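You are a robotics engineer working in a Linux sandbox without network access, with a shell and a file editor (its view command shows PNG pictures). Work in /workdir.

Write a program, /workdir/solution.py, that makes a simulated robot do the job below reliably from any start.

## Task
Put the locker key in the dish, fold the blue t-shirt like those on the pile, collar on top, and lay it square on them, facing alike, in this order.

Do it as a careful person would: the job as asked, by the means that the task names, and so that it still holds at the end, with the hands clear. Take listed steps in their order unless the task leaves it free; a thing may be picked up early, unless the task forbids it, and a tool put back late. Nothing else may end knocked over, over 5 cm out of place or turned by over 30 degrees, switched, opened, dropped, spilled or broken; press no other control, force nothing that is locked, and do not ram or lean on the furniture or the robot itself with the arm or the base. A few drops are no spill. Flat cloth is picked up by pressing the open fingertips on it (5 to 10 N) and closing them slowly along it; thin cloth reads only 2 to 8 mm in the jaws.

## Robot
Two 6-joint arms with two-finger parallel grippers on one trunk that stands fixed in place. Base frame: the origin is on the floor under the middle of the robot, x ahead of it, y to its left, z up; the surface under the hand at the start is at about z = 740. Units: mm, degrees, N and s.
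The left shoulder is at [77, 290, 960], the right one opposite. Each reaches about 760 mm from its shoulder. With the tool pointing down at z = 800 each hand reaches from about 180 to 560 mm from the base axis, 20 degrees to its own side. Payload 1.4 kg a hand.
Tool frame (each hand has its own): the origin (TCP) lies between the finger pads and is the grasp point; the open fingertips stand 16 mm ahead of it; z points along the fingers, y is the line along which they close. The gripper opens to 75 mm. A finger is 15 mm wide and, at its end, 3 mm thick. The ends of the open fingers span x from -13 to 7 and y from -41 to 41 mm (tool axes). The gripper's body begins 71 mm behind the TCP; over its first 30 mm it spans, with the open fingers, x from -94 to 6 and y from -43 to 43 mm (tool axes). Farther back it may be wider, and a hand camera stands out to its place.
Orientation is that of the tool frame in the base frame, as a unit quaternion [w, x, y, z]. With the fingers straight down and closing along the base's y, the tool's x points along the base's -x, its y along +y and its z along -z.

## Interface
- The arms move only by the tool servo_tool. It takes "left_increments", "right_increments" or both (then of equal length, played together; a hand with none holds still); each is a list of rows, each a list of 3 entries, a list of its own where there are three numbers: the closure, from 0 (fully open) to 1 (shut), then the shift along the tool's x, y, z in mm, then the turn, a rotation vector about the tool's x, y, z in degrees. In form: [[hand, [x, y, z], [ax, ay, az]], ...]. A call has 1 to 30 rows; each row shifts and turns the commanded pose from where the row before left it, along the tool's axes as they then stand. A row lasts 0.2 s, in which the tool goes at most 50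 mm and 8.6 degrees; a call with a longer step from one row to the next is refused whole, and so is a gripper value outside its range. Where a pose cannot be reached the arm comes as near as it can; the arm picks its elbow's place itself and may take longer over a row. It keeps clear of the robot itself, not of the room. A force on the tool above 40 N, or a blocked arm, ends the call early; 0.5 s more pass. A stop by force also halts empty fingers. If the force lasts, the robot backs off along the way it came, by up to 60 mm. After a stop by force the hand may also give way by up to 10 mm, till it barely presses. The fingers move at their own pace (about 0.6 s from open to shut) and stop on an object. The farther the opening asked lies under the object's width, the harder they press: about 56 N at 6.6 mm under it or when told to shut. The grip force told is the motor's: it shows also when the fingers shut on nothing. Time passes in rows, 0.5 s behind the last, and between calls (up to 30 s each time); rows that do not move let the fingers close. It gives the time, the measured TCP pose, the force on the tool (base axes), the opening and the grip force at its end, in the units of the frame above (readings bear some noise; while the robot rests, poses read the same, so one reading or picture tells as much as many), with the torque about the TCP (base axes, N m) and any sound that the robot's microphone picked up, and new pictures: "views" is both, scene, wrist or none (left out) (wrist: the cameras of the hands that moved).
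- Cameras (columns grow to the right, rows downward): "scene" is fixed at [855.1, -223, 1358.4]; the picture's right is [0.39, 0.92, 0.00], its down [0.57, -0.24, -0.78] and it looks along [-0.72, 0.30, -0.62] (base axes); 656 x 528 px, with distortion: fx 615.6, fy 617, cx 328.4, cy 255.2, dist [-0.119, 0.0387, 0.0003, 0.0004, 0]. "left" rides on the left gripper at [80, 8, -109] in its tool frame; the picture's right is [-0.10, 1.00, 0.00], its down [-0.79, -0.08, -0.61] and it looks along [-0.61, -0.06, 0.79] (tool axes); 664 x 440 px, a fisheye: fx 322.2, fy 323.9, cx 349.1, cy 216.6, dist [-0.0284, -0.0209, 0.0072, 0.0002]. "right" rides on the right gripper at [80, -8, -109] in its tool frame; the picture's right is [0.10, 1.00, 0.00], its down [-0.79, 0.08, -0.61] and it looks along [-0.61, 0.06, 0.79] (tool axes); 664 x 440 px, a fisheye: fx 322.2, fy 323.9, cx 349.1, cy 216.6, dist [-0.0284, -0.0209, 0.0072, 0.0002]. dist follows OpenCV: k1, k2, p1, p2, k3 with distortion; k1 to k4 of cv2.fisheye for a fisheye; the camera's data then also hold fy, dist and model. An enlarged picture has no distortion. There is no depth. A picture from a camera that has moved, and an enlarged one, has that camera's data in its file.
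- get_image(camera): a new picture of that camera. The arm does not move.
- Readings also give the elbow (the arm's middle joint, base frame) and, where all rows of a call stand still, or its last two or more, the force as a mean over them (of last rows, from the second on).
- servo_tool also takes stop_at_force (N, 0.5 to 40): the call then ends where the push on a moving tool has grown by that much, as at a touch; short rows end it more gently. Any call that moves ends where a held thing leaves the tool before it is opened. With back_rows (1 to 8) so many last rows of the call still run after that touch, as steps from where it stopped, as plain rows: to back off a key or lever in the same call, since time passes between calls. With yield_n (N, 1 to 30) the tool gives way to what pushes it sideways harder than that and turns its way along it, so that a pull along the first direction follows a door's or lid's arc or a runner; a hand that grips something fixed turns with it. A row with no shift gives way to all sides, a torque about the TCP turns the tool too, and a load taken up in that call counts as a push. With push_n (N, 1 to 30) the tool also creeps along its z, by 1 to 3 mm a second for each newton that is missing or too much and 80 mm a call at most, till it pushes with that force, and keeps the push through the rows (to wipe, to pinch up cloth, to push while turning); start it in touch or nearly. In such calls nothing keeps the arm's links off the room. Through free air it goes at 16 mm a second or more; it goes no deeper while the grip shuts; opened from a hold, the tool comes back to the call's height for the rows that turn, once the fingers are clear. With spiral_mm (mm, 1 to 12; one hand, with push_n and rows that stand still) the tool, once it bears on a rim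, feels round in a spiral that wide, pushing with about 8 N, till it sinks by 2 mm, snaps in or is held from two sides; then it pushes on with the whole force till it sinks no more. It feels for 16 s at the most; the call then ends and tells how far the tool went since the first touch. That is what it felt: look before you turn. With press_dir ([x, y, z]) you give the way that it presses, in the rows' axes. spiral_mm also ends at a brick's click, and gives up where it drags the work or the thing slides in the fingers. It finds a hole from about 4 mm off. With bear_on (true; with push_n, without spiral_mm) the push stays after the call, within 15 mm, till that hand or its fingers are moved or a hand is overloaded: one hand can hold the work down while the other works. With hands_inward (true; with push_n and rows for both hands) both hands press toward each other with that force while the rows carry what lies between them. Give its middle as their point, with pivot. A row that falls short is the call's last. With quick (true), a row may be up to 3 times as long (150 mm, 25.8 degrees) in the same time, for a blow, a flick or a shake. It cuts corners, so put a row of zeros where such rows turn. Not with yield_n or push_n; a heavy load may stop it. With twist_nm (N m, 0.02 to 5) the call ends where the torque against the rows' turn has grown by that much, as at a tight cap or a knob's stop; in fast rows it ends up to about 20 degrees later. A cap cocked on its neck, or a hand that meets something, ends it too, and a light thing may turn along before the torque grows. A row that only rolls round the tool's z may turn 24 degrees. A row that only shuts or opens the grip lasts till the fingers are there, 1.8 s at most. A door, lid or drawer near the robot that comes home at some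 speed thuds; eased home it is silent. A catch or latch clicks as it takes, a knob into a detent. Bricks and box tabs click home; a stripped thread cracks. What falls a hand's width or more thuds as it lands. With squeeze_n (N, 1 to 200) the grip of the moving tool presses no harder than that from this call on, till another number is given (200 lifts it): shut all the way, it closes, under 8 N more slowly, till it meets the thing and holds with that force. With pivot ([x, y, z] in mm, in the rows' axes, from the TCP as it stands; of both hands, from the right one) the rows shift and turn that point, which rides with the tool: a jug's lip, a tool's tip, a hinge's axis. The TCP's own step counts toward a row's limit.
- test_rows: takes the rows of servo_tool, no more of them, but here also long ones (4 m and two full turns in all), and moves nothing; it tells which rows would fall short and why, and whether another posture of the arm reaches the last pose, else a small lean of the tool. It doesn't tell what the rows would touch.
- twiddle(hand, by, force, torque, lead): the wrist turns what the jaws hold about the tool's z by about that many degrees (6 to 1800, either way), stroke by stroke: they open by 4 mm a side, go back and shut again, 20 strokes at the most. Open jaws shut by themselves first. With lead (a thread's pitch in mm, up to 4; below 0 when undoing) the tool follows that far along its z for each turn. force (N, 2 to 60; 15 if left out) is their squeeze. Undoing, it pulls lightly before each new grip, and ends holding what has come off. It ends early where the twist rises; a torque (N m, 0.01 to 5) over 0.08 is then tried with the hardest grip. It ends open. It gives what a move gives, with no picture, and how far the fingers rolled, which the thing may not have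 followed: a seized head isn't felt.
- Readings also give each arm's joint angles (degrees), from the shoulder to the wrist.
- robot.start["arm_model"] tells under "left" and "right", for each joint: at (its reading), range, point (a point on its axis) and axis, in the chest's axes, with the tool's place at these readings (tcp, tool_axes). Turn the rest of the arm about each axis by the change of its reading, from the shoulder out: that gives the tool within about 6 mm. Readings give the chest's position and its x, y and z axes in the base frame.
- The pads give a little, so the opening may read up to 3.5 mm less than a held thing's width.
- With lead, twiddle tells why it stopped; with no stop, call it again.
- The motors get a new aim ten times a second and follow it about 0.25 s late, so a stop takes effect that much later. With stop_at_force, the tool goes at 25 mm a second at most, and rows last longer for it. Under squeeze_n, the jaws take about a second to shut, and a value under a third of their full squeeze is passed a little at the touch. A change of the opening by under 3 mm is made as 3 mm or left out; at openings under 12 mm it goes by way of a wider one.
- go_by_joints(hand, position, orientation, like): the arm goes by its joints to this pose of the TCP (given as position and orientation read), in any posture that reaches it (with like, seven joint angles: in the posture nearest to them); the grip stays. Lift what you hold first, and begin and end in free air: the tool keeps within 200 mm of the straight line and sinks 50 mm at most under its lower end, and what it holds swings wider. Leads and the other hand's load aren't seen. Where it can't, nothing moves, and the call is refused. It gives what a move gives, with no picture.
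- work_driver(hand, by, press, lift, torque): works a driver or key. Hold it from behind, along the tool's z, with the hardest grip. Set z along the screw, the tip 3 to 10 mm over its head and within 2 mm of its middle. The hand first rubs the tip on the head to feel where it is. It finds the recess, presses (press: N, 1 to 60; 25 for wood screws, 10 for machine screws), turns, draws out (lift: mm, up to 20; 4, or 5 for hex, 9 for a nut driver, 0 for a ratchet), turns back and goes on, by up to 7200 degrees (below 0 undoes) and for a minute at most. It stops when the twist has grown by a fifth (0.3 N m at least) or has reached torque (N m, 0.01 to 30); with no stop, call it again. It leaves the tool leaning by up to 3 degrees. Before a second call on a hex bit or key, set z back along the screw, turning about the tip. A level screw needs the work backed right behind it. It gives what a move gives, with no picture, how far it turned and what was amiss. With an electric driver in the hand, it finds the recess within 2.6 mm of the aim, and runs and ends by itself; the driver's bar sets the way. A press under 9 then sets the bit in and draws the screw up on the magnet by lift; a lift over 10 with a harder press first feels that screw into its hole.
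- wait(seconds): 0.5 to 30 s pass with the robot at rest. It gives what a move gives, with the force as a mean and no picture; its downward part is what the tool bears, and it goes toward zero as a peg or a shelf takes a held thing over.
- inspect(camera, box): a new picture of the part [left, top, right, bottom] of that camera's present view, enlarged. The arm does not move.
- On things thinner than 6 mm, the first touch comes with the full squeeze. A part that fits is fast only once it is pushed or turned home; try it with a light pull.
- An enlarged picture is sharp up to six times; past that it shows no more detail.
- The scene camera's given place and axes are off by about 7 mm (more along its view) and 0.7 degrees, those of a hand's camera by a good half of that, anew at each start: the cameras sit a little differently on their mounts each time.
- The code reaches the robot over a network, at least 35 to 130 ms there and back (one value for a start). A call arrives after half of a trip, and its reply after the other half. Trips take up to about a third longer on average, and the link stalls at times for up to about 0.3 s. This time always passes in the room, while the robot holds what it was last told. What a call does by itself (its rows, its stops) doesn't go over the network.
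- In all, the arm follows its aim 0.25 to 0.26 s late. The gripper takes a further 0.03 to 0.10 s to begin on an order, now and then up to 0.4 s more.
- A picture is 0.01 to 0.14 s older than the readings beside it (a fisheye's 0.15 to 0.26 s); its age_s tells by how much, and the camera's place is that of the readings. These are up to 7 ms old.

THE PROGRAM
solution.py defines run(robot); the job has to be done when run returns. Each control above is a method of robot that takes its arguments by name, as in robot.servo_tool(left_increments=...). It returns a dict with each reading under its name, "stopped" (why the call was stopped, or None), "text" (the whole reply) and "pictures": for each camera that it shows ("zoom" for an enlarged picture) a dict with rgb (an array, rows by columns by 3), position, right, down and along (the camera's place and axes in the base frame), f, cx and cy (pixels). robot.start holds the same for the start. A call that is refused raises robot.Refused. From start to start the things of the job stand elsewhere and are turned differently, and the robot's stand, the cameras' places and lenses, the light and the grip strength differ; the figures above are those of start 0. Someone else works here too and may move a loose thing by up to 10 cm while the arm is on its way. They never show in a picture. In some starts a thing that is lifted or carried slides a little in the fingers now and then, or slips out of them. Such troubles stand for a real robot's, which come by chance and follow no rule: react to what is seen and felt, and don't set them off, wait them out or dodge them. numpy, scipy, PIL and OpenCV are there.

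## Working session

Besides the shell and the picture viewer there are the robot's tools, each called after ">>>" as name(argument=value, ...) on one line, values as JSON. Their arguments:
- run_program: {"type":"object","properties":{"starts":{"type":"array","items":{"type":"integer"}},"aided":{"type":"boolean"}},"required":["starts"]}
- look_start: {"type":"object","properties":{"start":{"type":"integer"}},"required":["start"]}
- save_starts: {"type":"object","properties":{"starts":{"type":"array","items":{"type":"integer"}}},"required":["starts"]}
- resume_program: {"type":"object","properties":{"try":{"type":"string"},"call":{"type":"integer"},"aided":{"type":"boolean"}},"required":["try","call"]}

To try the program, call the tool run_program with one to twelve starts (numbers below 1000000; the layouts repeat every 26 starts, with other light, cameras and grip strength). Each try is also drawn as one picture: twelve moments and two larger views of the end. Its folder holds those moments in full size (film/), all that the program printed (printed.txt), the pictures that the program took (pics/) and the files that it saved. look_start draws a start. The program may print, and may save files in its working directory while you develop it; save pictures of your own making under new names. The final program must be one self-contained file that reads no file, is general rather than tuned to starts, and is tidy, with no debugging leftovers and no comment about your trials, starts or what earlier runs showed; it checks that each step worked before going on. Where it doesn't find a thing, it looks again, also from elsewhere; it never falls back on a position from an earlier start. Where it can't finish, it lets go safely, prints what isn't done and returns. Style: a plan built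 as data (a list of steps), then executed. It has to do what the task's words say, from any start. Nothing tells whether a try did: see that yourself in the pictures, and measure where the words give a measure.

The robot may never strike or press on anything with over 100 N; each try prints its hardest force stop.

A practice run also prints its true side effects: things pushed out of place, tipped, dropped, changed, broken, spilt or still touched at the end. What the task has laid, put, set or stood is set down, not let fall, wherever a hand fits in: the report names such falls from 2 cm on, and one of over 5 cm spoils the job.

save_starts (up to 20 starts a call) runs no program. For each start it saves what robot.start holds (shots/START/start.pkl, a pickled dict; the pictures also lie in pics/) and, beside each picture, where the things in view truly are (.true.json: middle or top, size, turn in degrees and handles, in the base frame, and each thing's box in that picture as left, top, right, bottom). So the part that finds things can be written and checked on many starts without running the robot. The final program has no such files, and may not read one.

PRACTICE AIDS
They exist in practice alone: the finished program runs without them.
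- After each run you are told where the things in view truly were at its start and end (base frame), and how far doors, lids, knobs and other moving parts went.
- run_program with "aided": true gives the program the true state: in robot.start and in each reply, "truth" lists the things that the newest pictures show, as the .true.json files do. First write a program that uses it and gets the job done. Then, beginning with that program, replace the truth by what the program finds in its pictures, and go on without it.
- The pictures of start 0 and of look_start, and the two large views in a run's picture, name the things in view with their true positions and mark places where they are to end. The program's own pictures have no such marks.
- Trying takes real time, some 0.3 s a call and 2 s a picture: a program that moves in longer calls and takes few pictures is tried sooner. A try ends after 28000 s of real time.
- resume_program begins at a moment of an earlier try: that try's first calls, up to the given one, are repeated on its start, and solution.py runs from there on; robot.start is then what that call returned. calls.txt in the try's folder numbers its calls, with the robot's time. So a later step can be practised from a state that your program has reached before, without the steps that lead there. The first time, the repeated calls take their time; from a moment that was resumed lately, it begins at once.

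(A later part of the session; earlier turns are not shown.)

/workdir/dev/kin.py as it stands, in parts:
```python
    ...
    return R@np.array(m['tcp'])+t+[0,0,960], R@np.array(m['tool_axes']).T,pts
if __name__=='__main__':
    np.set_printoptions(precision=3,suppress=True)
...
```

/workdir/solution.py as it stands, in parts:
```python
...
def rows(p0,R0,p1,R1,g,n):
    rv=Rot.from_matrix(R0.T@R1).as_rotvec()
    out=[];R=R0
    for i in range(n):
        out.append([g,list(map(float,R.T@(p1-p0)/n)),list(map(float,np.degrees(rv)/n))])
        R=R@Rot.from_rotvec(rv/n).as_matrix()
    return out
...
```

View /workdir/view/o.png

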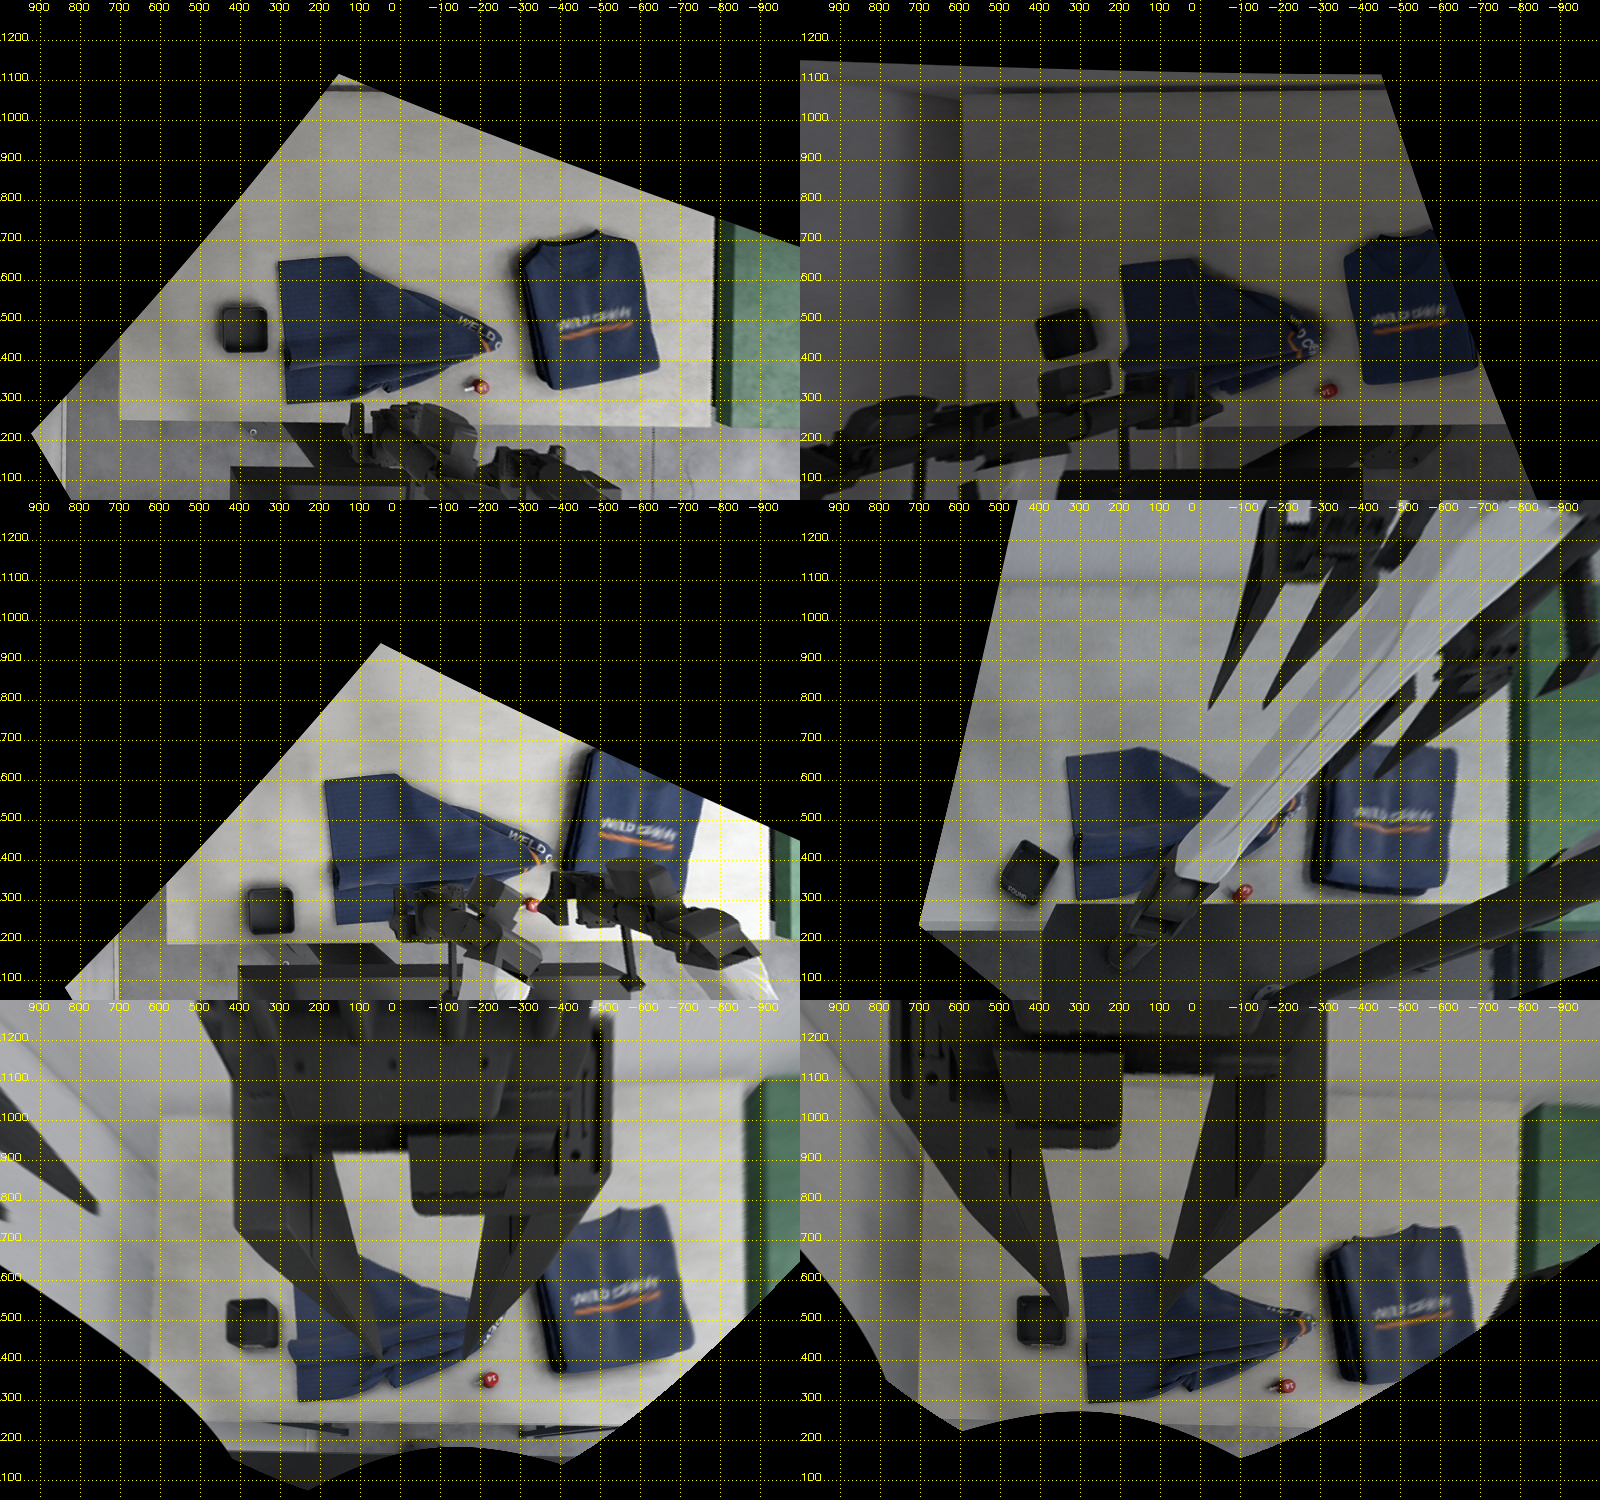

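```bash
cd /workdir; cat > dev/lib.py <<'E'
import numpy as np, cv2, time, pickle
from scipy.spatial.transform import Rotation as Rot
np.set_printoptions(precision=1,suppress=True,linewidth=160)
HANDS=('left','right'); SIDE={'left':1,'right':-1}
TABLE=740.
def vec(*a): return np.array(a,float)
def unit(v):
    v=np.asarray(v,float); return v/(np.linalg.norm(v)+1e-12)
def R_of(q): return Rot.from_quat([q[1],q[2],q[3],q[0]]).as_matrix()
def rot(axis,deg): return Rot.from_rotvec(unit(axis)*np.radians(deg)).as_matrix()
DOWN=np.diag([-1.,1,-1])
X,Y,Z=np.eye(3)
def ori(yaw=0,tilt=0,roll=0):
    """fingers lean by tilt toward heading yaw; roll turns the hand about the vertical before leaning"""
    return rot(Z,yaw)@rot(Y,-tilt)@rot(Z,roll)@DOWN
LO=vec(-148,-88,2,-88,2,-118); HI=vec(173,118,175,88,178,118)
def ik(h,p,R):
    """joint angles (6) and the spare reach in mm"""
    s=SIDE[h]; w=np.asarray(p)-166.3*R[:,2]-44*R[:,0]-vec(60,300*s,960)
    az=np.arctan2(w[1],w[0]); e=vec(np.cos(az),np.sin(az),0); n=np.cross(Z,e)
    z=R[:,2]; u=unit(z-(z@n)*n); side=np.degrees(np.arcsin(np.clip(z@n,-1,1)))
    w=w-74*u; r,hh=w@e-20,w[2]; d=np.hypot(r,hh); L1,L2=264.,252.24
    dd=np.clip(d,30,L1+L2-1e-6)
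    a=np.arctan2(hh,r)+np.arccos((L1*L1+dd*dd-L2*L2)/(2*L1*dd))
    b=a-np.arccos(np.clip((dd*dd-L1*L1-L2*L2)/(2*L1*L2),-1,1))
    q2=90-np.degrees(a); fore=np.degrees(b)-13.76
    q3=90-fore-q2
    q4=(fore-np.degrees(np.arctan2(u[2],u@e))+180)%360-180
    x0=np.cross(n,u); y0=np.cross(z,x0)
    q6=np.degrees(np.arctan2(R[:,0]@y0,R[:,0]@x0))
    return vec(-s*np.degrees(az),q2,q3,q4,90+s*side,-s*q6),L1+L2-d
def margin(h,p,R):
    q,sp=ik(h,p,R); return min((q-LO).min(),(HI-q).min(),sp/2)
def azim(h,p): return np.degrees(np.arctan2(p[1]-300*SIDE[h],p[0]-60))
def project(c,P):
    d=P-c['position'];x=d@c['right'];y=d@c['down'];z=d@c['along']
    k=c.get('dist')
    if c.get('model')=='fisheye':
        r=np.hypot(x,y)+1e-9;th=np.arctan2(r,z);t2=th*th
        s=th*(1+t2*(k[0]+t2*(k[1]+t2*(k[2]+t2*k[3]))))/r
        return c['f']*x*s+c['cx'],c['fy']*y*s+c['cy'],th<1.08
    x=x/z;y=y/z;r2=x*x+y*y
    if k is None: k=np.zeros(5)
    s=1+r2*(k[0]+r2*(k[1]+r2*k[4]))
    return c['f']*(x*s+2*k[2]*x*y+k[3]*(r2+2*x*x))+c['cx'],c.get('fy',c['f'])*(y*s+k[2]*(r2+2*y*y)+2*k[3]*x*y)+c['cy'],(z>0)&(r2<1)
def slerp(R0,R1,t): return R0@Rot.from_rotvec(Rot.from_matrix(R0.T@R1).as_rotvec()*t).as_matrix()
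def angle(R0,R1): return np.degrees(Rot.from_matrix(R0.T@R1).magnitude())
class Bot:
    def __init__(s,robot):
        s.r=robot; s.last=robot.start; s.log=[robot.start]; s.n=0
        s.cmd={h:s.pose(h) for h in HANDS}
        s.g={h:(1. if s.last[h+'_finger_gap']<20 else 0.) for h in HANDS}
    def pose(s,h): return np.array(s.last[h+'_position']),R_of(s.last[h+'_orientation'])
    def note(s,r,tag=''):
        s.last=r; s.n+=1; r['cmd']=dict(s.cmd); s.log.append(r)
        out=f"#{s.n} t={r['t']} {tag}"
        for h in HANDS:
            p,R=s.pose(h)
            out+=f" | {h[0]} {p} e{p-s.cmd[h][0]} {angle(R,s.cmd[h][1]):.1f} F{np.array(r[h+'_contact_force'])} g{r[h+'_finger_gap']}"
        print(out, r['stopped'] or '', [l for l in r['text'].split('\n') if not l.startswith(('t:','left_','right_','chest','left joints','right joints'))] or '')
    def play(s,paths,tag='',**kw):
        n=max(len(v) for v in paths.values())
        for i0 in range(0,n,30):
            a={}
            for h,path in paths.items():
                p,R=s.cmd[h]; rows=[]
                for i in range(i0,min(n,i0+30)):
                    p1,R1,g=path[min(i,len(path)-1)]
                    if margin(h,p1,R1)<0: print('UNREACH',h,p1,ik(h,p1,R1))
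                    rows.append([float(g),(R.T@(p1-p)).tolist(),np.degrees(Rot.from_matrix(R.T@R1).as_rotvec()).tolist()])
                    p,R=p1,R1
                s.cmd[h]=(p,R); s.g[h]=g; a[h+'_increments']=rows
            k=dict(kw)
            if i0+30<n: k.pop('views',None)
            t0=time.time()
            r=s.r.servo_tool(**a,**k); s.note(r,tag+f' ({time.time()-t0:.1f}s)')
            if r['stopped']: break
        return r
    def path(s,goals,step=40,turn=7,n=None):
        """goals: hand -> list of (p,R[,g]); all lists equally long"""
        out={h:[] for h in goals}; cur={h:(*s.cmd[h],s.g[h]) for h in goals}
        for i in range(len(next(iter(goals.values())))):
            tg={h:(np.array(v[i][0],float),v[i][1],v[i][2] if len(v[i])>2 else cur[h][2]) for h,v in goals.items()}
            m=n or int(np.ceil(max(max(np.linalg.norm(tg[h][0]-cur[h][0])/step,angle(tg[h][1],cur[h][1])/turn,1) for h in goals)))
            for h in goals:
                for j in range(1,m+1):
                    t=j/m; out[h].append((cur[h][0]*(1-t)+tg[h][0]*t,slerp(cur[h][1],tg[h][1],t),cur[h][2]*(1-t)+tg[h][2]*t))
            cur=tg
        return out
    def go(s,left=None,right=None,step=40,turn=7,n=None,tag='',**kw):
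        goals={h:(v if isinstance(v,list) else [v]) for h,v in(('left',left),('right',right)) if v is not None}
        return s.play(s.path(goals,step,turn,n),tag,**kw)
    def save(s): pickle.dump(s.log,open('log.pkl','wb'))
E
cat > dev/t.py <<'E'
exec(open('dev/lib.py').read())
log=pickle.load(open('/workdir/runs/005_start3/log.pkl','rb'))
for r in log[2:]:
    for h in HANDS:
        print(ik(h,np.array(r[h+'_position']),R_of(r[h+'_orientation'])),r[h+'_joint angles'])
for z in (756,800,900,1000,1100,1200,1300,1400,1500):
    s=f'z={z}: '
    for tilt in (-20,0,15,30,45,60,75,90,110,130):
        ok=[r for r in range(50,850,5) if margin('left',vec(60+r,300,z),ori(0,tilt))>2]
        s+=f' {tilt}:'+(f'{min(ok)}-{max(ok)}' if ok else '-')
    print(s)
E
python3 dev/t.py
```

```text
(array([-2.7,  9.3, 67.9, 87.6, 89.8, -2.5]), np.float64(56.42175430393411)) [-2.7, 9.2, 0.0, 67.9, 87.5, 89.8, -2.5]
(array([-11.8,   1.9,  74.2,  87.2,  86.9, -11.2]), np.float64(70.1408574762633)) [-11.8, 1.9, 0.0, 74.3, 87.2, 86.9, -11.2]
(array([ 4.3, 36. , 69.6, 78.7, 89.7,  3.8]), np.float64(60.02184350340747)) [4.3, 35.8, 0.0, 69.8, 78.5, 89.7, 3.8]
(array([ 6.1, 27.7, 81.3, 74.3, 89.4,  5.8]), np.float64(87.0477401170084)) [6.2, 27.6, 0.0, 81.4, 74.2, 89.5, 5.8]
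(array([25.4,  9.9, 98.8, 74.6, 88.7, 25.2]), np.float64(135.64901617877211)) [25.4, 9.9, 0.0, 98.8, 74.7, 88.6, 25.2]
(array([38.5, 10. , 97.9, 74.3, 88.5, 38.3]), np.float64(132.95897656441258)) [38.5, 10.0, 0.0, 97.9, 74.2, 88.6, 38.3]
(array([ 27.4,  28.6, 126.3,  36.6,  84.2,  26.5]), np.float64(229.49237876577297)) [27.4, 28.6, 0.0, 126.2, 36.7, 84.2, 26.4]
(array([ 40.2,  28.8, 124.2,  36.2,  82.1,  39.3]), np.float64(221.68209740202497)) [40.2, 28.9, 0.0, 124.1, 36.3, 82.1, 39.3]
z=756:  -20:50-400 0:65-485 15:125-550 30:195-610 45:255-670 60:325-715 75:470-740 90:590-745 110:680-710 130:-
z=800:  -20:50-390 0:50-480 15:85-545 30:165-605 45:245-665 60:300-715 75:430-745 90:575-755 110:680-730 130:-
z=900:  -20:50-320 0:50-445 15:50-515 30:50-585 45:120-650 60:185-705 75:325-750 90:480-770 110:665-760 130:710-710
z=1000:  -20:- 0:110-335 15:75-460 30:60-535 45:90-610 60:125-675 75:200-730 90:305-765 110:590-770 130:705-735
z=1100:  -20:- 0:- 15:- 30:135-455 45:90-540 60:125-620 75:150-690 90:190-735 110:240-760 130:665-740
z=1200:  -20:- 0:- 15:- 30:- 45:185-415 60:125-525 75:150-615 90:170-685 110:175-730 130:205-730
z=1300:  -20:- 0:- 15:- 30:- 45:- 60:260-320 75:150-490 90:170-595 110:175-675 130:160-695
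z=1400:  -20:- 0:- 15:- 30:- 45:- 60:- 75:- 90:170-425 110:175-580 130:160-630
z=1500:  -20:- 0:- 15:- 30:- 45:- 60:- 75:- 90:- 110:175-375 130:160-525
```

```bash
cd /workdir; cat > dev/mk.sh <<'E'
#!/bin/bash
cd /workdir; cat dev/lib.py "$@" > solution.py; python3 -m py_compile solution.py; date
E
chmod +x dev/mk.sh
cat > dev/e1.py <<'E'
def run(robot):
    b=Bot(robot)
    def P(h,r,az,z,tilt,roll=0):
        s=SIDE[h]; a=np.radians(az*s)
        return (vec(60+r*np.cos(a),300*s+r*np.sin(a),z),ori(az*s,tilt,roll*s))
    for a in [(300,0,1000,5),(300,0,1000,5),(300,0,1000,5),(300,0,1050,20),(300,0,1100,32),(300,0,1200,50),(300,0,1100,32),(300,0,1050,20),(300,0,1000,5),
              (300,-30,1000,5,30),(300,-30,1050,20,0),(300,0,1000,5,0),(300,30,1000,5,-30),(300,0,1000,5,0),(420,0,900,0),(520,0,950,25),(600,0,900,40),(250,0,900,0),(300,0,950,0,60),(300,0,950,0,0),(300,0,950,0,-60),(300,0,950,0,0)]:
        b.go(P('left',*a),P('right',*a),views='wrist')
    b.save()
E
dev/mk.sh dev/e1.py
```

```text
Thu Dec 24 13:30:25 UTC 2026
```

>>> run_program(starts=[3,22], aided=true)

```text
start 3: the program ran to its end; ended at 36 s after 22 calls; force stops 0; side effects: none; picture: runs/006_start3/film.png
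truly, at the start (base frame, mm): locker key middle [339.0, -194.0, 748.0], turned 101.0 degrees; dish top [479.0, 390.0, 744.0], turned -88.0 degrees; blue t-shirt middle [467.0, 16.0, 755.0], its own corners (two of the hem, then the upper outer ends) [[648.0, 304.0, 742.0], [287.0, 276.0, 742.0], [372.0, 12.0, 741.0], [561.0, 31.0, 741.0]], the middle of its top edge [453.0, -71.0, 772.0], 39% lying open; dish middle [479.0, 390.0, 752.0], turned -88.0 degrees
truly, at the end (base frame, mm): locker key middle [339.0, -194.0, 748.0], turned 101.0 degrees; dish top [479.0, 390.0, 744.0], turned -88.0 degrees; blue t-shirt middle [467.0, 16.0, 755.0], its own corners (two of the hem, then the upper outer ends) [[648.0, 304.0, 742.0], [287.0, 276.0, 742.0], [372.0, 12.0, 741.0], [561.0, 31.0, 741.0]], the middle of its top edge [453.0, -71.0, 772.0], 39% lying open; dish middle [479.0, 390.0, 752.0], turned -88.0 degrees; folded blue t-shirt middle [542.0, -453.0, 769.0], turned -78.0 degrees; folded blue t-shirt middle [558.0, -452.0, 749.0], turned -80.0 degrees
.7] e[ 0.2 -0.4  3.7] 0.6 F[0.  0.4 3.7] g75.0  
#8 t=9.7  (2.1s) | l [ 363.1  298.9 1054.4] e[ 3.1 -1.1  4.4] 1.6 F[0.4 0.  1.6] g75.0 | r [ 362.2 -298.9 1054.1] e[2.2 1.1 4.1] 1.4 F[-2.2 -0.6 -1. ] g75.0  
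#9 t=11.0  (2.4s) | l [359.1 299.6 999.8] e[-0.9 -0.4 -0.2] 0.7 F[-2.9 -0.2 -2.7] g75.0 | r [ 359.1 -299.8 1000.3] e[-0.9  0.2  0.3] 0.4 F[-4.5 -0.6 -2.3] g75.0  
#10 t=12.5  (2.5s) | l [ 319.1  149.7 1000. ] e[-0.7 -0.3  0. ] 0.4 F[-4.6  2.4 -3.2] g75.0 | r [ 317.9 -151.5  999.8] e[-1.9 -1.5 -0.2] 0.5 F[-0.4 -1.2 -1.1] g75.0  
#11 t=14.2  (3.0s) | l [ 320.6  150.7 1049.3] e[ 0.8  0.7 -0.7] 0.7 F[ 3.8 -0.7  3.4] g75.0 | r [ 319.1 -152.5 1046.2] e[-0.7 -2.5 -3.8] 1.6 F[1.8 0.1 0.7] g75.0  
#12 t=16.0  (2.5s) | l [ 359.8  298.8 1001. ] e[-0.2 -1.2  1. ] 0.7 F[-5.  -0.5 -3.7] g75.0 | r [ 359.1 -297.9 1001.3] e[-0.9  2.1  1.3] 0.6 F[ 1.5 -1.2  0.4] g75.0  
#13 t=17.5  (2.1s) | l [318.3 448.4 999.5] e[-1.5 -1.6 -0.5] 0.2 F[-3.6 -3.7 -4.3] g75.0 | r [ 318.7 -448.9 1000.8] e[-1.1  1.1  0.8] 0.3 F[-2.3  1.5 -2.7] g75.0  
#14 t=18.9  (2.1s) | l [ 359.1  300.6 1000.4] e[-0.9  0.6  0.4] 0.6 F[-5.8 -0.1 -3.6] g75.0 | r [ 359.1 -301.8 1001.2] e[-0.9 -1.8  1.2] 0.5 F[-5.4 -1.2 -2.8] g75.0  
#15 t=20.4  (2.3s) | l [479.9 300.7 901.2] e[-0.1  0.7  1.2] 0.6 F[-5.1  0.5 -2.1] g75.0 | r [ 477.9 -301.5  901.8] e[-2.1 -1.5  1.8] 0.1 F[-9.3  0.7 -2.5] g75.0  
#16 t=22.0  (2.0s) | l [578.2 301.2 949.4] e[-1.8  1.2 -0.6] 0.5 F[-7.  -0.3 -2.6] g75.0 | r [ 578.6 -301.6  952. ] e[-1.4 -1.6  2. ] 0.5 F[6.  0.2 2. ] g75.0  
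#17 t=23.5  (1.9s) | l [658.7 301.8 906.5] e[-1.3  1.8  6.5] 0.1 F[-7.2  0.6 -1.4] g75.0 | r [ 660.2 -301.5  910.7] e[ 0.2 -1.5 10.7] 0.9 F[ 4.7 -0.8  2.9] g75.0  
#18 t=26.0  (2.7s) | l [315. 300. 897.] e[ 5.  0. -3.] 0.3 F[ 4.1  0.2 -0.1] g75.0 | r [ 314.2 -300.6  899.2] e[ 4.2 -0.6 -0.8] 0.3 F[-0.3 -1.  -1.1] g75.0  
#19 t=28.6  (3.0s) | l [359.9 299.4 950. ] e[-0.1 -0.6  0. ] 0.8 F[-3.4 -0.4 -1.8] g75.0 | r [ 359.8 -298.5  950.9] e[-0.2  1.5  0.9] 0.9 F[-0.6 -0.7 -0.8] g75.0  
#20 t=31.0  (2.4s) | l [359.  300.2 950.8] e[-1.   0.2  0.8] 1.0 F[-5.  -0.2 -1.8] g75.0 | r [ 359.2 -301.9  951.1] e[-0.8 -1.9  1.1] 0.7 F[-2.9 -0.2 -1.8] g75.0  
#21 t=33.5  (2.8s) | l [361.3 301.  948.1] e[ 1.3  1.  -1.9] 0.8 F[ 0.3  0.1 -0.5] g75.0 | r [ 360.9 -300.4  949.1] e[ 0.9 -0.4 -0.9] 0.8 F[4.  0.5 1.6] g75.0  
#22 t=36.0  (2.3s) | l [358.5 298.1 950.9] e[-1.5 -1.9  0.9] 0.8 F[-3.6 -0.3 -0.9] g75.0 | r [ 359.6 -299.5  951.9] e[-0.4  0.5  1.9] 1.2 F[-1.7  1.6 -0.2] g75.0

start 22: the program ran to its end; ended at 35 s after 22 calls; force stops 0; side effects: none; picture: runs/006_start22/film.png
truly, at the start (base frame, mm): locker key middle [291.0, -192.0, 748.0], turned 66.0 degrees; dish top [380.0, 447.0, 744.0], turned -77.0 degrees; blue t-shirt middle [467.0, 16.0, 755.0], its own corners (two of the hem, then the upper outer ends) [[648.0, 304.0, 742.0], [287.0, 276.0, 742.0], [372.0, 12.0, 741.0], [561.0, 31.0, 741.0]], the middle of its top edge [453.0, -71.0, 772.0], 39% lying open; dish middle [380.0, 447.0, 752.0], turned -77.0 degrees; folded blue t-shirt middle [472.0, -413.0, 769.0], turned -95.0 degrees; folded blue t-shirt middle [488.0, -428.0, 749.0], turned -97.0 degrees
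truly, at the end (base frame, mm): locker key middle [291.0, -192.0, 748.0], turned 66.0 degrees; dish top [380.0, 447.0, 744.0], turned -77.0 degrees; blue t-shirt middle [467.0, 16.0, 755.0], its own corners (two of the hem, then the upper outer ends) [[648.0, 304.0, 742.0], [287.0, 276.0, 742.0], [372.0, 12.0, 741.0], [561.0, 31.0, 741.0]], the middle of its top edge [453.0, -71.0, 772.0], 39% lying open; folded blue t-shirt middle [472.0, -413.0, 769.0], turned -95.0 degrees; dish middle [380.0, 447.0, 752.0], turned -77.0 degrees; folded blue t-shirt middle [488.0, -428.0, 749.0], turned -97.0 degrees
 e[-3.  -1.1  4.8] 0.8 F[0.2 0.  2.9] g75.0  
#8 t=9.3  (2.0s) | l [ 359.8  300.  1054.7] e[-0.2  0.   4.7] 1.3 F[1.8 0.2 2.7] g75.0 | r [ 361.8 -300.9 1054.3] e[ 1.8 -0.9  4.3] 1.5 F[ 0.2 -0.1  1.6] g75.0  
#9 t=10.6  (2.0s) | l [ 359.   300.3 1000. ] e[-1.   0.3  0. ] 0.4 F[-5.3 -1.2 -2.6] g75.0 | r [ 358.4 -301.1 1001.7] e[-1.6 -1.1  1.7] 0.5 F[-5.8 -0.5 -3.4] g75.0  
#10 t=12.0  (2.3s) | l [316.9 154.8 995.8] e[-2.9  4.8 -4.2] 0.8 F[-1.3  1.9 -2.4] g75.0 | r [ 319.3 -152.8  997. ] e[-0.5 -2.8 -3. ] 0.8 F[ 0.  -0.7  0.1] g75.0  
#11 t=13.7  (3.0s) | l [ 319.7  151.7 1047.4] e[-0.1  1.7 -2.6] 1.1 F[ 1.7 -1.9  1. ] g75.0 | r [ 320.3 -152.9 1050.1] e[ 0.5 -2.9  0.1] 1.2 F[2.8 1.2 2.7] g75.0  
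#12 t=15.3  (2.1s) | l [ 361.7  297.4 1002.5] e[ 1.7 -2.6  2.5] 0.7 F[-7.1 -0.6 -3.4] g75.0 | r [ 359.4 -300.   999.6] e[-0.6  0.  -0.4] 1.0 F[-1.9  0.3 -1.6] g75.0  
#13 t=16.7  (2.1s) | l [319.9 448.  998. ] e[ 0.1 -2.  -2. ] 0.5 F[-0.6 -1.2 -0.3] g75.0 | r [ 316.5 -445.7  999.1] e[-3.3  4.3 -0.9] 0.7 F[-3.5  2.4 -2.3] g75.0  
#14 t=18.4  (2.0s) | l [361.  302.2 999.1] e[ 1.   2.2 -0.9] 0.4 F[1.7 0.5 0.5] g75.0 | r [ 357.2 -299.5 1001.1] e[-2.8  0.5  1.1] 0.2 F[-2.6 -0.6 -1.7] g75.0  
#15 t=19.8  (2.1s) | l [479.5 300.5 901.3] e[-0.5  0.5  1.3] 0.4 F[-4.9 -0.4 -0.5] g75.0 | r [ 478.2 -299.2  899.7] e[-1.8  0.8 -0.3] 0.2 F[-9.9 -0.6 -3.2] g75.0  
#16 t=21.2  (1.9s) | l [575.2 300.7 947.1] e[-4.8  0.7 -2.9] 0.9 F[5.9 0.3 0.3] g75.0 | r [ 576.1 -300.3  950.9] e[-3.9 -0.3  0.9] 0.5 F[-10.6   0.5  -4.2] g75.0  
#17 t=22.4  (1.9s) | l [661.  301.5 910.7] e[ 1.   1.5 10.7] 0.7 F[ 6.2 -1.7  2.2] g75.0 | r [ 659.6 -298.8  910. ] e[-0.4  1.2 10. ] 0.6 F[-3.2  0.   1.2] g75.0  
#18 t=24.9  (2.7s) | l [312.5 302.1 897.8] e[ 2.5  2.1 -2.2] 0.1 F[ 6.2 -1.8  1. ] g75.0 | r [ 314.4 -299.2  898.8] e[ 4.4  0.8 -1.2] 0.3 F[4.2 0.  0.2] g75.0  
#19 t=27.3  (3.2s) | l [359.  298.6 949.7] e[-1.  -1.4 -0.3] 1.0 F[-3.8 -0.8 -1.5] g75.0 | r [ 357.2 -299.   949.5] e[-2.8  1.  -0.5] 0.9 F[-2.9  0.9 -1.9] g75.0  
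#20 t=29.8  (2.3s) | l [358.7 301.9 950.7] e[-1.3  1.9  0.7] 0.9 F[-1.5  0.4 -0.9] g75.0 | r [ 358.6 -300.8  950.6] e[-1.4 -0.8  0.6] 0.7 F[-4.5 -0.5 -2. ] g75.0  
#21 t=32.3  (2.9s) | l [360.7 301.5 949.2] e[ 0.7  1.5 -0.8] 1.1 F[3.5 0.5 0.9] g75.0 | r [ 359.2 -301.3  949.8] e[-0.8 -1.3 -0.2] 0.8 F[ 0.5 -1.1  0.4] g75.0  
#22 t=34.7  (2.4s) | l [358.4 297.7 951.2] e[-1.6 -2.3  1.2] 0.8 F[-2.1  0.  -0.7] g75.0 | r [ 357.8 -298.9  950.4] e[-2.2  1.1  0.4] 0.7 F[-5.1 -0.2 -3.1] g75.0
```

```bash
cd /workdir; cat > dev/show.py <<'E'
import sys,pickle,numpy as np,cv2
from PIL import Image
def sheet(ims,name,cols=3,w=520,labels=None):
    out=[]
    h=max(int(i.shape[0]*w/i.shape[1]) for i in ims)
    for k,i in enumerate(ims):
        j=np.zeros((h,w,3),'u1');r=cv2.resize(i,(w,int(i.shape[0]*w/i.shape[1])),interpolation=cv2.INTER_AREA);j[:len(r)]=r
        if labels: cv2.putText(j,str(labels[k]),(4,18),0,.6,(255,255,0),2)
        out.append(j)
    while len(out)%cols: out.append(out[0]*0)
    Image.fromarray(np.vstack([np.hstack(out[i:i+cols]) for i in range(0,len(out),cols)])).save(name)
if __name__=='__main__':
    import glob,os
    run=sys.argv[1];cols=int(sys.argv[2]);w=int(sys.argv[3])
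    fs=[]
    for pat in sys.argv[4:]: fs+=sorted(glob.glob(f'/workdir/runs/{run}/{pat}.png'))
    sheet([np.array(Image.open(f).convert('RGB')) for f in fs],'/workdir/view/s.png',cols,w,[os.path.basename(f)[:-4] for f in fs])
    print(len(fs))
E
python3 dev/show.py 006_start3 3 520 'pics/00[1456]_right' 'pics/01[05]_right' 'pics/00[1456]_left' 'pics/01[09]_left'
```

```text
10
```

View /workdir/view/s.png

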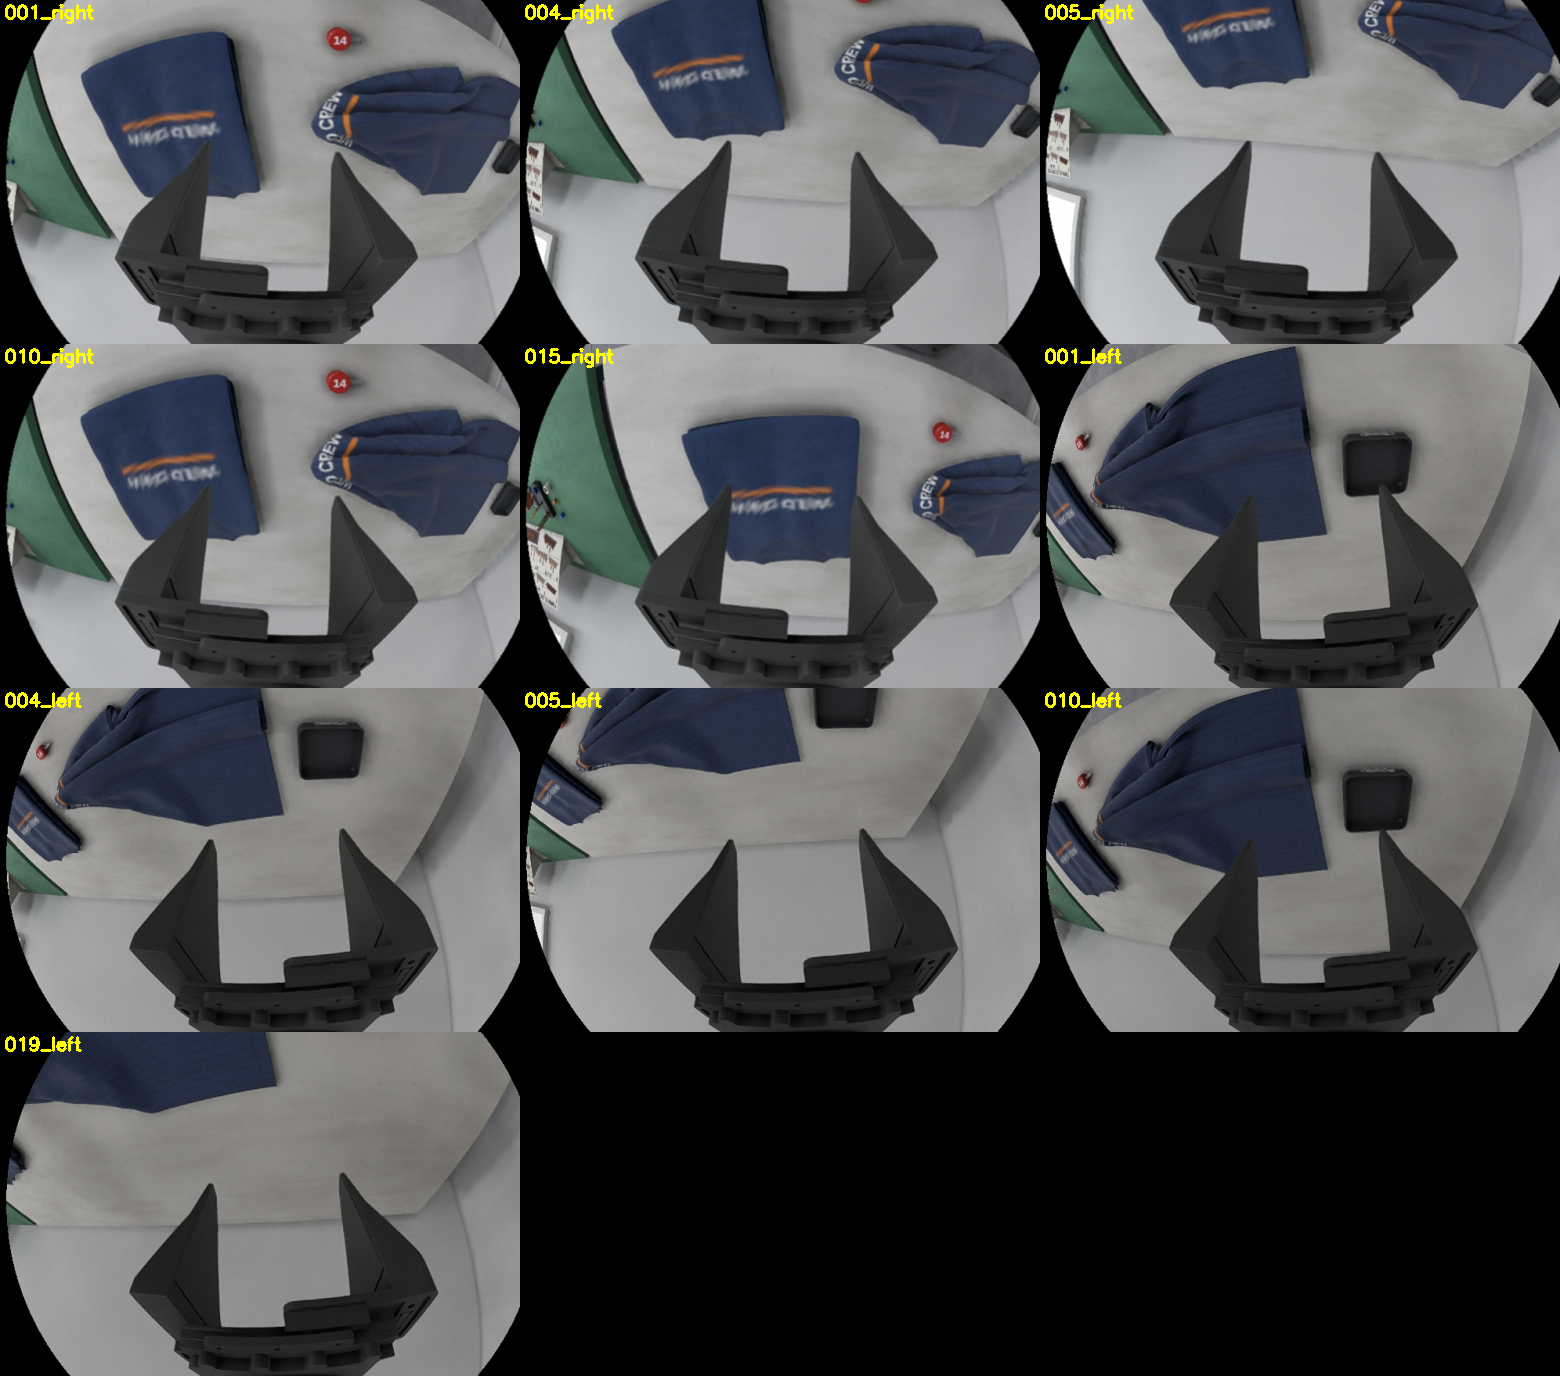

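```bash
cd /workdir; python3 - <<'E'
s=open('dev/lib.py').read()
s=s.replace("        print(out, r['stopped']","        dbg(out, r['stopped']").replace("print('UNREACH'","dbg('UNREACH'")
s=s.replace("class Bot:","def dbg(*a):\n    with open('dbg.txt','a') as f: print(*a,file=f)\nclass Bot:")
s+='''
    def sync(s,h): s.cmd[h]=s.pose(h)
    def truth(s):
        for t in s.last.get('truth',[]):
            if t['name']=='blue t-shirt': return t
    def hold(s,hands,g,n,**kw):
        return s.play(s.path({h:[(*s.cmd[h],g)] for h in hands},n=n),**kw)
'''
open('dev/lib.py','w').write(s)
E
cat > dev/e2.py <<'E'
def run(robot):
    b=Bot(robot)
    def pinch(h,xy,R,g0=0.3):
        tip=vec(*xy,TABLE); p=tip-16*R[:,2]
        b.go(**{h:(p+60*Z,R,g0)},views='both',tag='hover')
        b.go(**{h:(p+20*Z,R)},tag='low')
        b.go(**{h:(p-20*Z,R)},step=5,stop_at_force=6,tag='touch')
        b.hold([h],g0,2,tag='still')
        b.sync(h)
        d=(R.T@-Z).tolist()
        b.hold([h],1,10,push_n=7,press_dir=d,tag='close',views='both')
        b.hold([h],1,2,tag='still')
        b.sync(h)
        b.go(**{h:(b.cmd[h][0]+40*Z,R)},step=10,tag='lift',views='both')
    b.go(left=(vec(560,290,900),ori(0,25)),right=(vec(300,0,900),ori(50,20)))
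    pinch('left',(630,285),ori(0,27))
    b.go(right=(vec(300,230,850),ori(66,35)))
    pinch('right',(310,258),ori(66,35))
    b.go(left=(vec(600,280,1000),ori(0,45)),right=(vec(400,0,1000),ori(40,45)),step=25,views='both')
    b.go(left=(vec(480,220,1200),ori(0,75)),right=(vec(480,-200,1200),ori(0,75)),step=25,views='both')
    b.go(left=(vec(450,240,1450),ori(0,115)),right=(vec(450,-240,1450),ori(0,115)),step=25,views='both')
    b.hold(HANDS,1,5,views='both')
    dbg(b.truth())
    b.save()
E
dev/mk.sh dev/e2.py
```

```text
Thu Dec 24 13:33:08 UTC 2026
```

>>> run_program(starts=[3], aided=true)

```text
start 3: the program ran to its end; ended at 39 s after 20 calls; force stops 0; side effects: crew tee is still touched; picture: runs/007_start3/film.png
truly, at the start (base frame, mm): locker key middle [339.0, -194.0, 748.0], turned 101.0 degrees; dish top [479.0, 390.0, 744.0], turned -88.0 degrees; blue t-shirt middle [467.0, 16.0, 755.0], its own corners (two of the hem, then the upper outer ends) [[648.0, 304.0, 742.0], [287.0, 276.0, 742.0], [372.0, 12.0, 741.0], [561.0, 31.0, 741.0]], the middle of its top edge [453.0, -71.0, 772.0], 39% lying open; dish middle [479.0, 390.0, 752.0], turned -88.0 degrees
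truly, at the end (base frame, mm): locker key middle [339.0, -194.0, 748.0], turned 101.0 degrees; dish top [479.0, 390.0, 744.0], turned -88.0 degrees; blue t-shirt middle [498.0, 192.0, 969.0], its own corners (two of the hem, then the upper outer ends) [[521.0, 230.0, 1412.0], [586.0, 271.0, 945.0], [378.0, 45.0, 741.0], [555.0, 245.0, 862.0]], the middle of its top edge [469.0, 129.0, 766.0], 11% lying open
```

```bash
cd /workdir; cat runs/007_start3/dbg.txt
```

```text
#1 t=2.2  (1.2s) | l [555.7 288.5 903.2] e[-4.3 -1.5  3.2] 0.6 F[-8.6  0.6 -1.8] g75.0 | r [303.   -1.1 906.1] e[ 3.  -1.1  6.1] 0.8 F[0.  1.2 1.8] g75.0  
#2 t=3.4 hover (1.8s) | l [621.2 286.5 819.4] e[-1.5  1.5  5.1] 0.1 F[ 0.7 -0.1  0. ] g52.8 | r [303.   -1.2 905.9] e[ 3.  -1.2  5.9] 0.9 F[-0.1 -0.3  1.3] g75.0  
#3 t=4.3 low (0.4s) | l [625.3 285.6 783.5] e[2.6 0.6 9.2] 0.7 F[-0.1  0.   1. ] g52.8 | r [302.9  -1.2 905.8] e[ 2.9 -1.2  5.8] 0.8 F[0.8 0.  2.4] g75.0  
#4 t=6.4 touch (5.0s) | l [630.5 286.1 761.1] e[ 7.8  1.1 26.8] 1.7 F[ 3.  -0.3  0.8] g52.8 | r [303.4  -1.6 905.9] e[ 3.4 -1.6  5.9] 1.1 F[-0.3 -0.8 -0.6] g75.0 stopped in row 8 (left hand): the force on the tool changed by as much as was asked; the commanded pose now lies on the row's line, as far along as the tool got ["stopped in row 8 (left hand): the force on the tool changed by as much as was asked; the commanded pose now lies on the row's line, as far along as the tool got"]
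#5 t=7.5 still (4.2s) | l [630.5 286.1 761.1] e[ 7.8  1.1 26.8] 1.8 F[ 3.6 -0.4  0.2] g52.8 | r [303.4  -1.6 905.8] e[ 3.4 -1.6  5.8] 1.1 F[-0.4  1.  -0.1] g75.0  
#6 t=15.7 close (43.5s) | l [653.6 283.2 758.5] e[23.1 -2.9 -2.6] 5.2 F[-7.5 -0.3  8.7] g5.1 | r [303.4  -1.6 905.8] e[ 3.4 -1.6  5.8] 1.0 F[0.  0.5 0.5] g75.0  
#7 t=16.7 still (4.8s) | l [653.6 282.7 758.6] e[23.1 -3.4 -2.5] 5.2 F[-5.9  0.   9. ] g5.1 | r [303.3  -1.6 905.8] e[ 3.3 -1.6  5.8] 1.0 F[-0.3 -0.4  0.1] g75.0  
#8 t=18.2 lift (10.3s) | l [639.6 283.4 763.3] e[-14.    0.7 -35.3] 3.8 F[2.7 0.4 0.6] g4.8 | r [303.4  -1.8 905.9] e[ 3.4 -1.8  5.9] 1.1 F[-0.5  0.1  0.3] g75.0  
#9 t=20.1  (12.2s) | l [639.3 284.3 762.8] e[-14.3   1.6 -35.8] 3.9 F[-2.7  0.3  0.6] g4.8 | r [306.5 201.2 864.6] e[  6.5 -28.8  14.6] 3.4 F[-1.9 -5.3 -1.2] g75.0  ['right hand out of reach, approached as far as the arm can: row 6 (row 6: the arm would meet the other arm; short by 22.0 mm and 2.0 degrees)']
#10 t=21.4 hover (11.4s) | l [639.3 284.2 762.8] e[-14.3   1.5 -35.8] 3.9 F[-0.8 -0.4  0.9] g4.8 | r [307.  203.9 864.7] e[  0.7 -45.7  51.6] 3.0 F[-0.6 -1.5  0.6] g63.9  ['right hand out of reach, approached as far as the arm can: row 1 (row 1: the arm would meet the other arm; short by 21.0 mm and 0.0 degrees)']
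#11 t=22.8 low (10.0s) | l [639.3 284.2 762.8] e[-14.3   1.5 -35.8] 3.9 F[-1.3  0.   2. ] g4.8 | r [307.5 205.9 865.1] e[  1.2 -43.7  92. ] 2.9 F[-0.6 -0.5  1.8] g53.1  ['right hand out of reach, approached as far as the arm can: row 1 (row 1: the arm would meet the other arm; short by 36.0 mm and 0.0 degrees)']
#12 t=23.6 touch (6.8s) | l [639.3 284.2 762.7] e[-14.3   1.5 -35.9] 3.9 F[-1.2  0.3  1.3] g4.8 | r [307.5 206.1 864.7] e[  1.2 -43.5 131.6] 2.9 F[ 0.8  0.2 -0.1] g53.1  ['right hand out of reach, approached as far as the arm can: row 1 (row 1: the arm would meet the other arm; short by 4.0 mm and 0.0 degrees)']
#13 t=24.7 still (8.2s) | l [639.3 284.2 762.7] e[-14.3   1.5 -35.9] 3.9 F[-0.6  0.2  1. ] g5.1 | r [307.4 206.1 864.6] e[  1.1 -43.5 131.5] 2.9 F[-0.1  0.7  1.2] g53.1  
#14 t=25.5 close (7.4s) | l [639.3 284.2 762.7] e[-14.3   1.5 -35.9] 3.9 F[-2.1 -0.6  1.2] g5.1 | r [307.6 205.8 863.1] e[ 0.2 -0.3 -1.5] 0.3 F[-1.2 -2.7  0.6] g47.1  ["right hand out of reach, approached as far as the arm can: row 1 (row 1: the arm would meet the robot's body; short by 0.0 mm and 0.0 degrees)"]
#15 t=27.0 still (10.5s) | l [639.3 284.2 762.7] e[-14.3   1.5 -35.9] 3.9 F[-1.3  0.3  0.4] g5.1 | r [307.7 206.4 862.9] e[ 0.3  0.3 -1.7] 0.2 F[0.6 0.5 1.2] g0.0  
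#16 t=28.2 lift (10.9s) | l [639.3 284.2 762.7] e[-14.3   1.5 -35.9] 3.9 F[-1.5 -0.5  0.7] g5.1 | r [306.6 204.  870. ] e[ -1.1  -2.4 -32.9] 2.2 F[-1.2 -1.4 -0.7] g0.0  ['right hand out of reach, approached as far as the arm can: row 3 (row 3: the arm would meet the other arm; short by 10.0 mm and 1.0 degrees)']
#17 t=31.0  (22.8s) | l [601.5 280.3 951.8] e[  1.5   0.3 -48.2] 6.5 F[ 7.7 -0.9  1.4] g5.1 | r [393.3   1.5 970.6] e[ -6.7   1.5 -29.4] 1.5 F[3.9 4.7 0.9] g0.0  
#18 t=34.1  (22.3s) | l [ 500.3  216.3 1158.6] e[ 20.3  -3.7 -41.4] 8.1 F[ 0.3  0.7 -1.9] g4.8 | r [ 472.2 -195.7 1165.5] e[ -7.8   4.3 -34.5] 2.6 F[ 0.5  1.9 -0.2] g0.0  
#19 t=37.0  (16.3s) | l [ 498.7  229.9 1403.8] e[ 48.7 -10.1 -46.2] 9.2 F[-3.6  0.6 -7. ] g4.8 | r [ 442.  -232.4 1423.3] e[ -8.    7.6 -26.7] 1.6 F[-1.5  0.7 -0.6] g0.0  
#20 t=38.6  (9.1s) | l [ 498.5  230.  1404.2] e[ 48.5 -10.  -45.8] 9.0 F[-2.5 -0.1 -5. ] g4.8 | r [ 441.8 -232.5 1423.7] e[ -8.2   7.5 -26.3] 1.5 F[-2.2  0.7 -3. ] g0.0  
{'name': 'blue t-shirt', 'centre': [498.0, 192.0, 969.0], 'corners': [[441.0, 302.0, 925.0], [337.0, 49.0, 752.0], [455.0, 62.0, 760.0], [585.0, 274.0, 959.0]], 'top_z': 1419.0, 'own_corners': [[521.0, 230.0, 1412.0], [586.0, 272.0, 945.0], [378.0, 45.0, 741.0], [555.0, 245.0, 862.0]], 'lies_open': 0.11, 'neck': [470.0, 129.0, 766.0]}
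```

```bash
cd /workdir; ls runs/007_start3/pics | grep png | tr '\n' ' '; python3 dev/show.py 007_start3 3 520 'pics/00[123]_left' 'pics/00[123]_scene' 'pics/00[789]_scene' 'pics/010_*'
```

```text
000_left.png 000_right.png 000_scene.png 002_left.png 002_scene.png 006_left.png 006_scene.png 008_left.png 008_scene.png 010_right.png 010_scene.png 014_right.png 014_scene.png 016_right.png 016_scene.png 017_left.png 017_right.png 017_scene.png 018_left.png 018_right.png 018_scene.png 019_left.png 019_right.png 019_scene.png 020_left.png 020_right.png 020_scene.png 5
```

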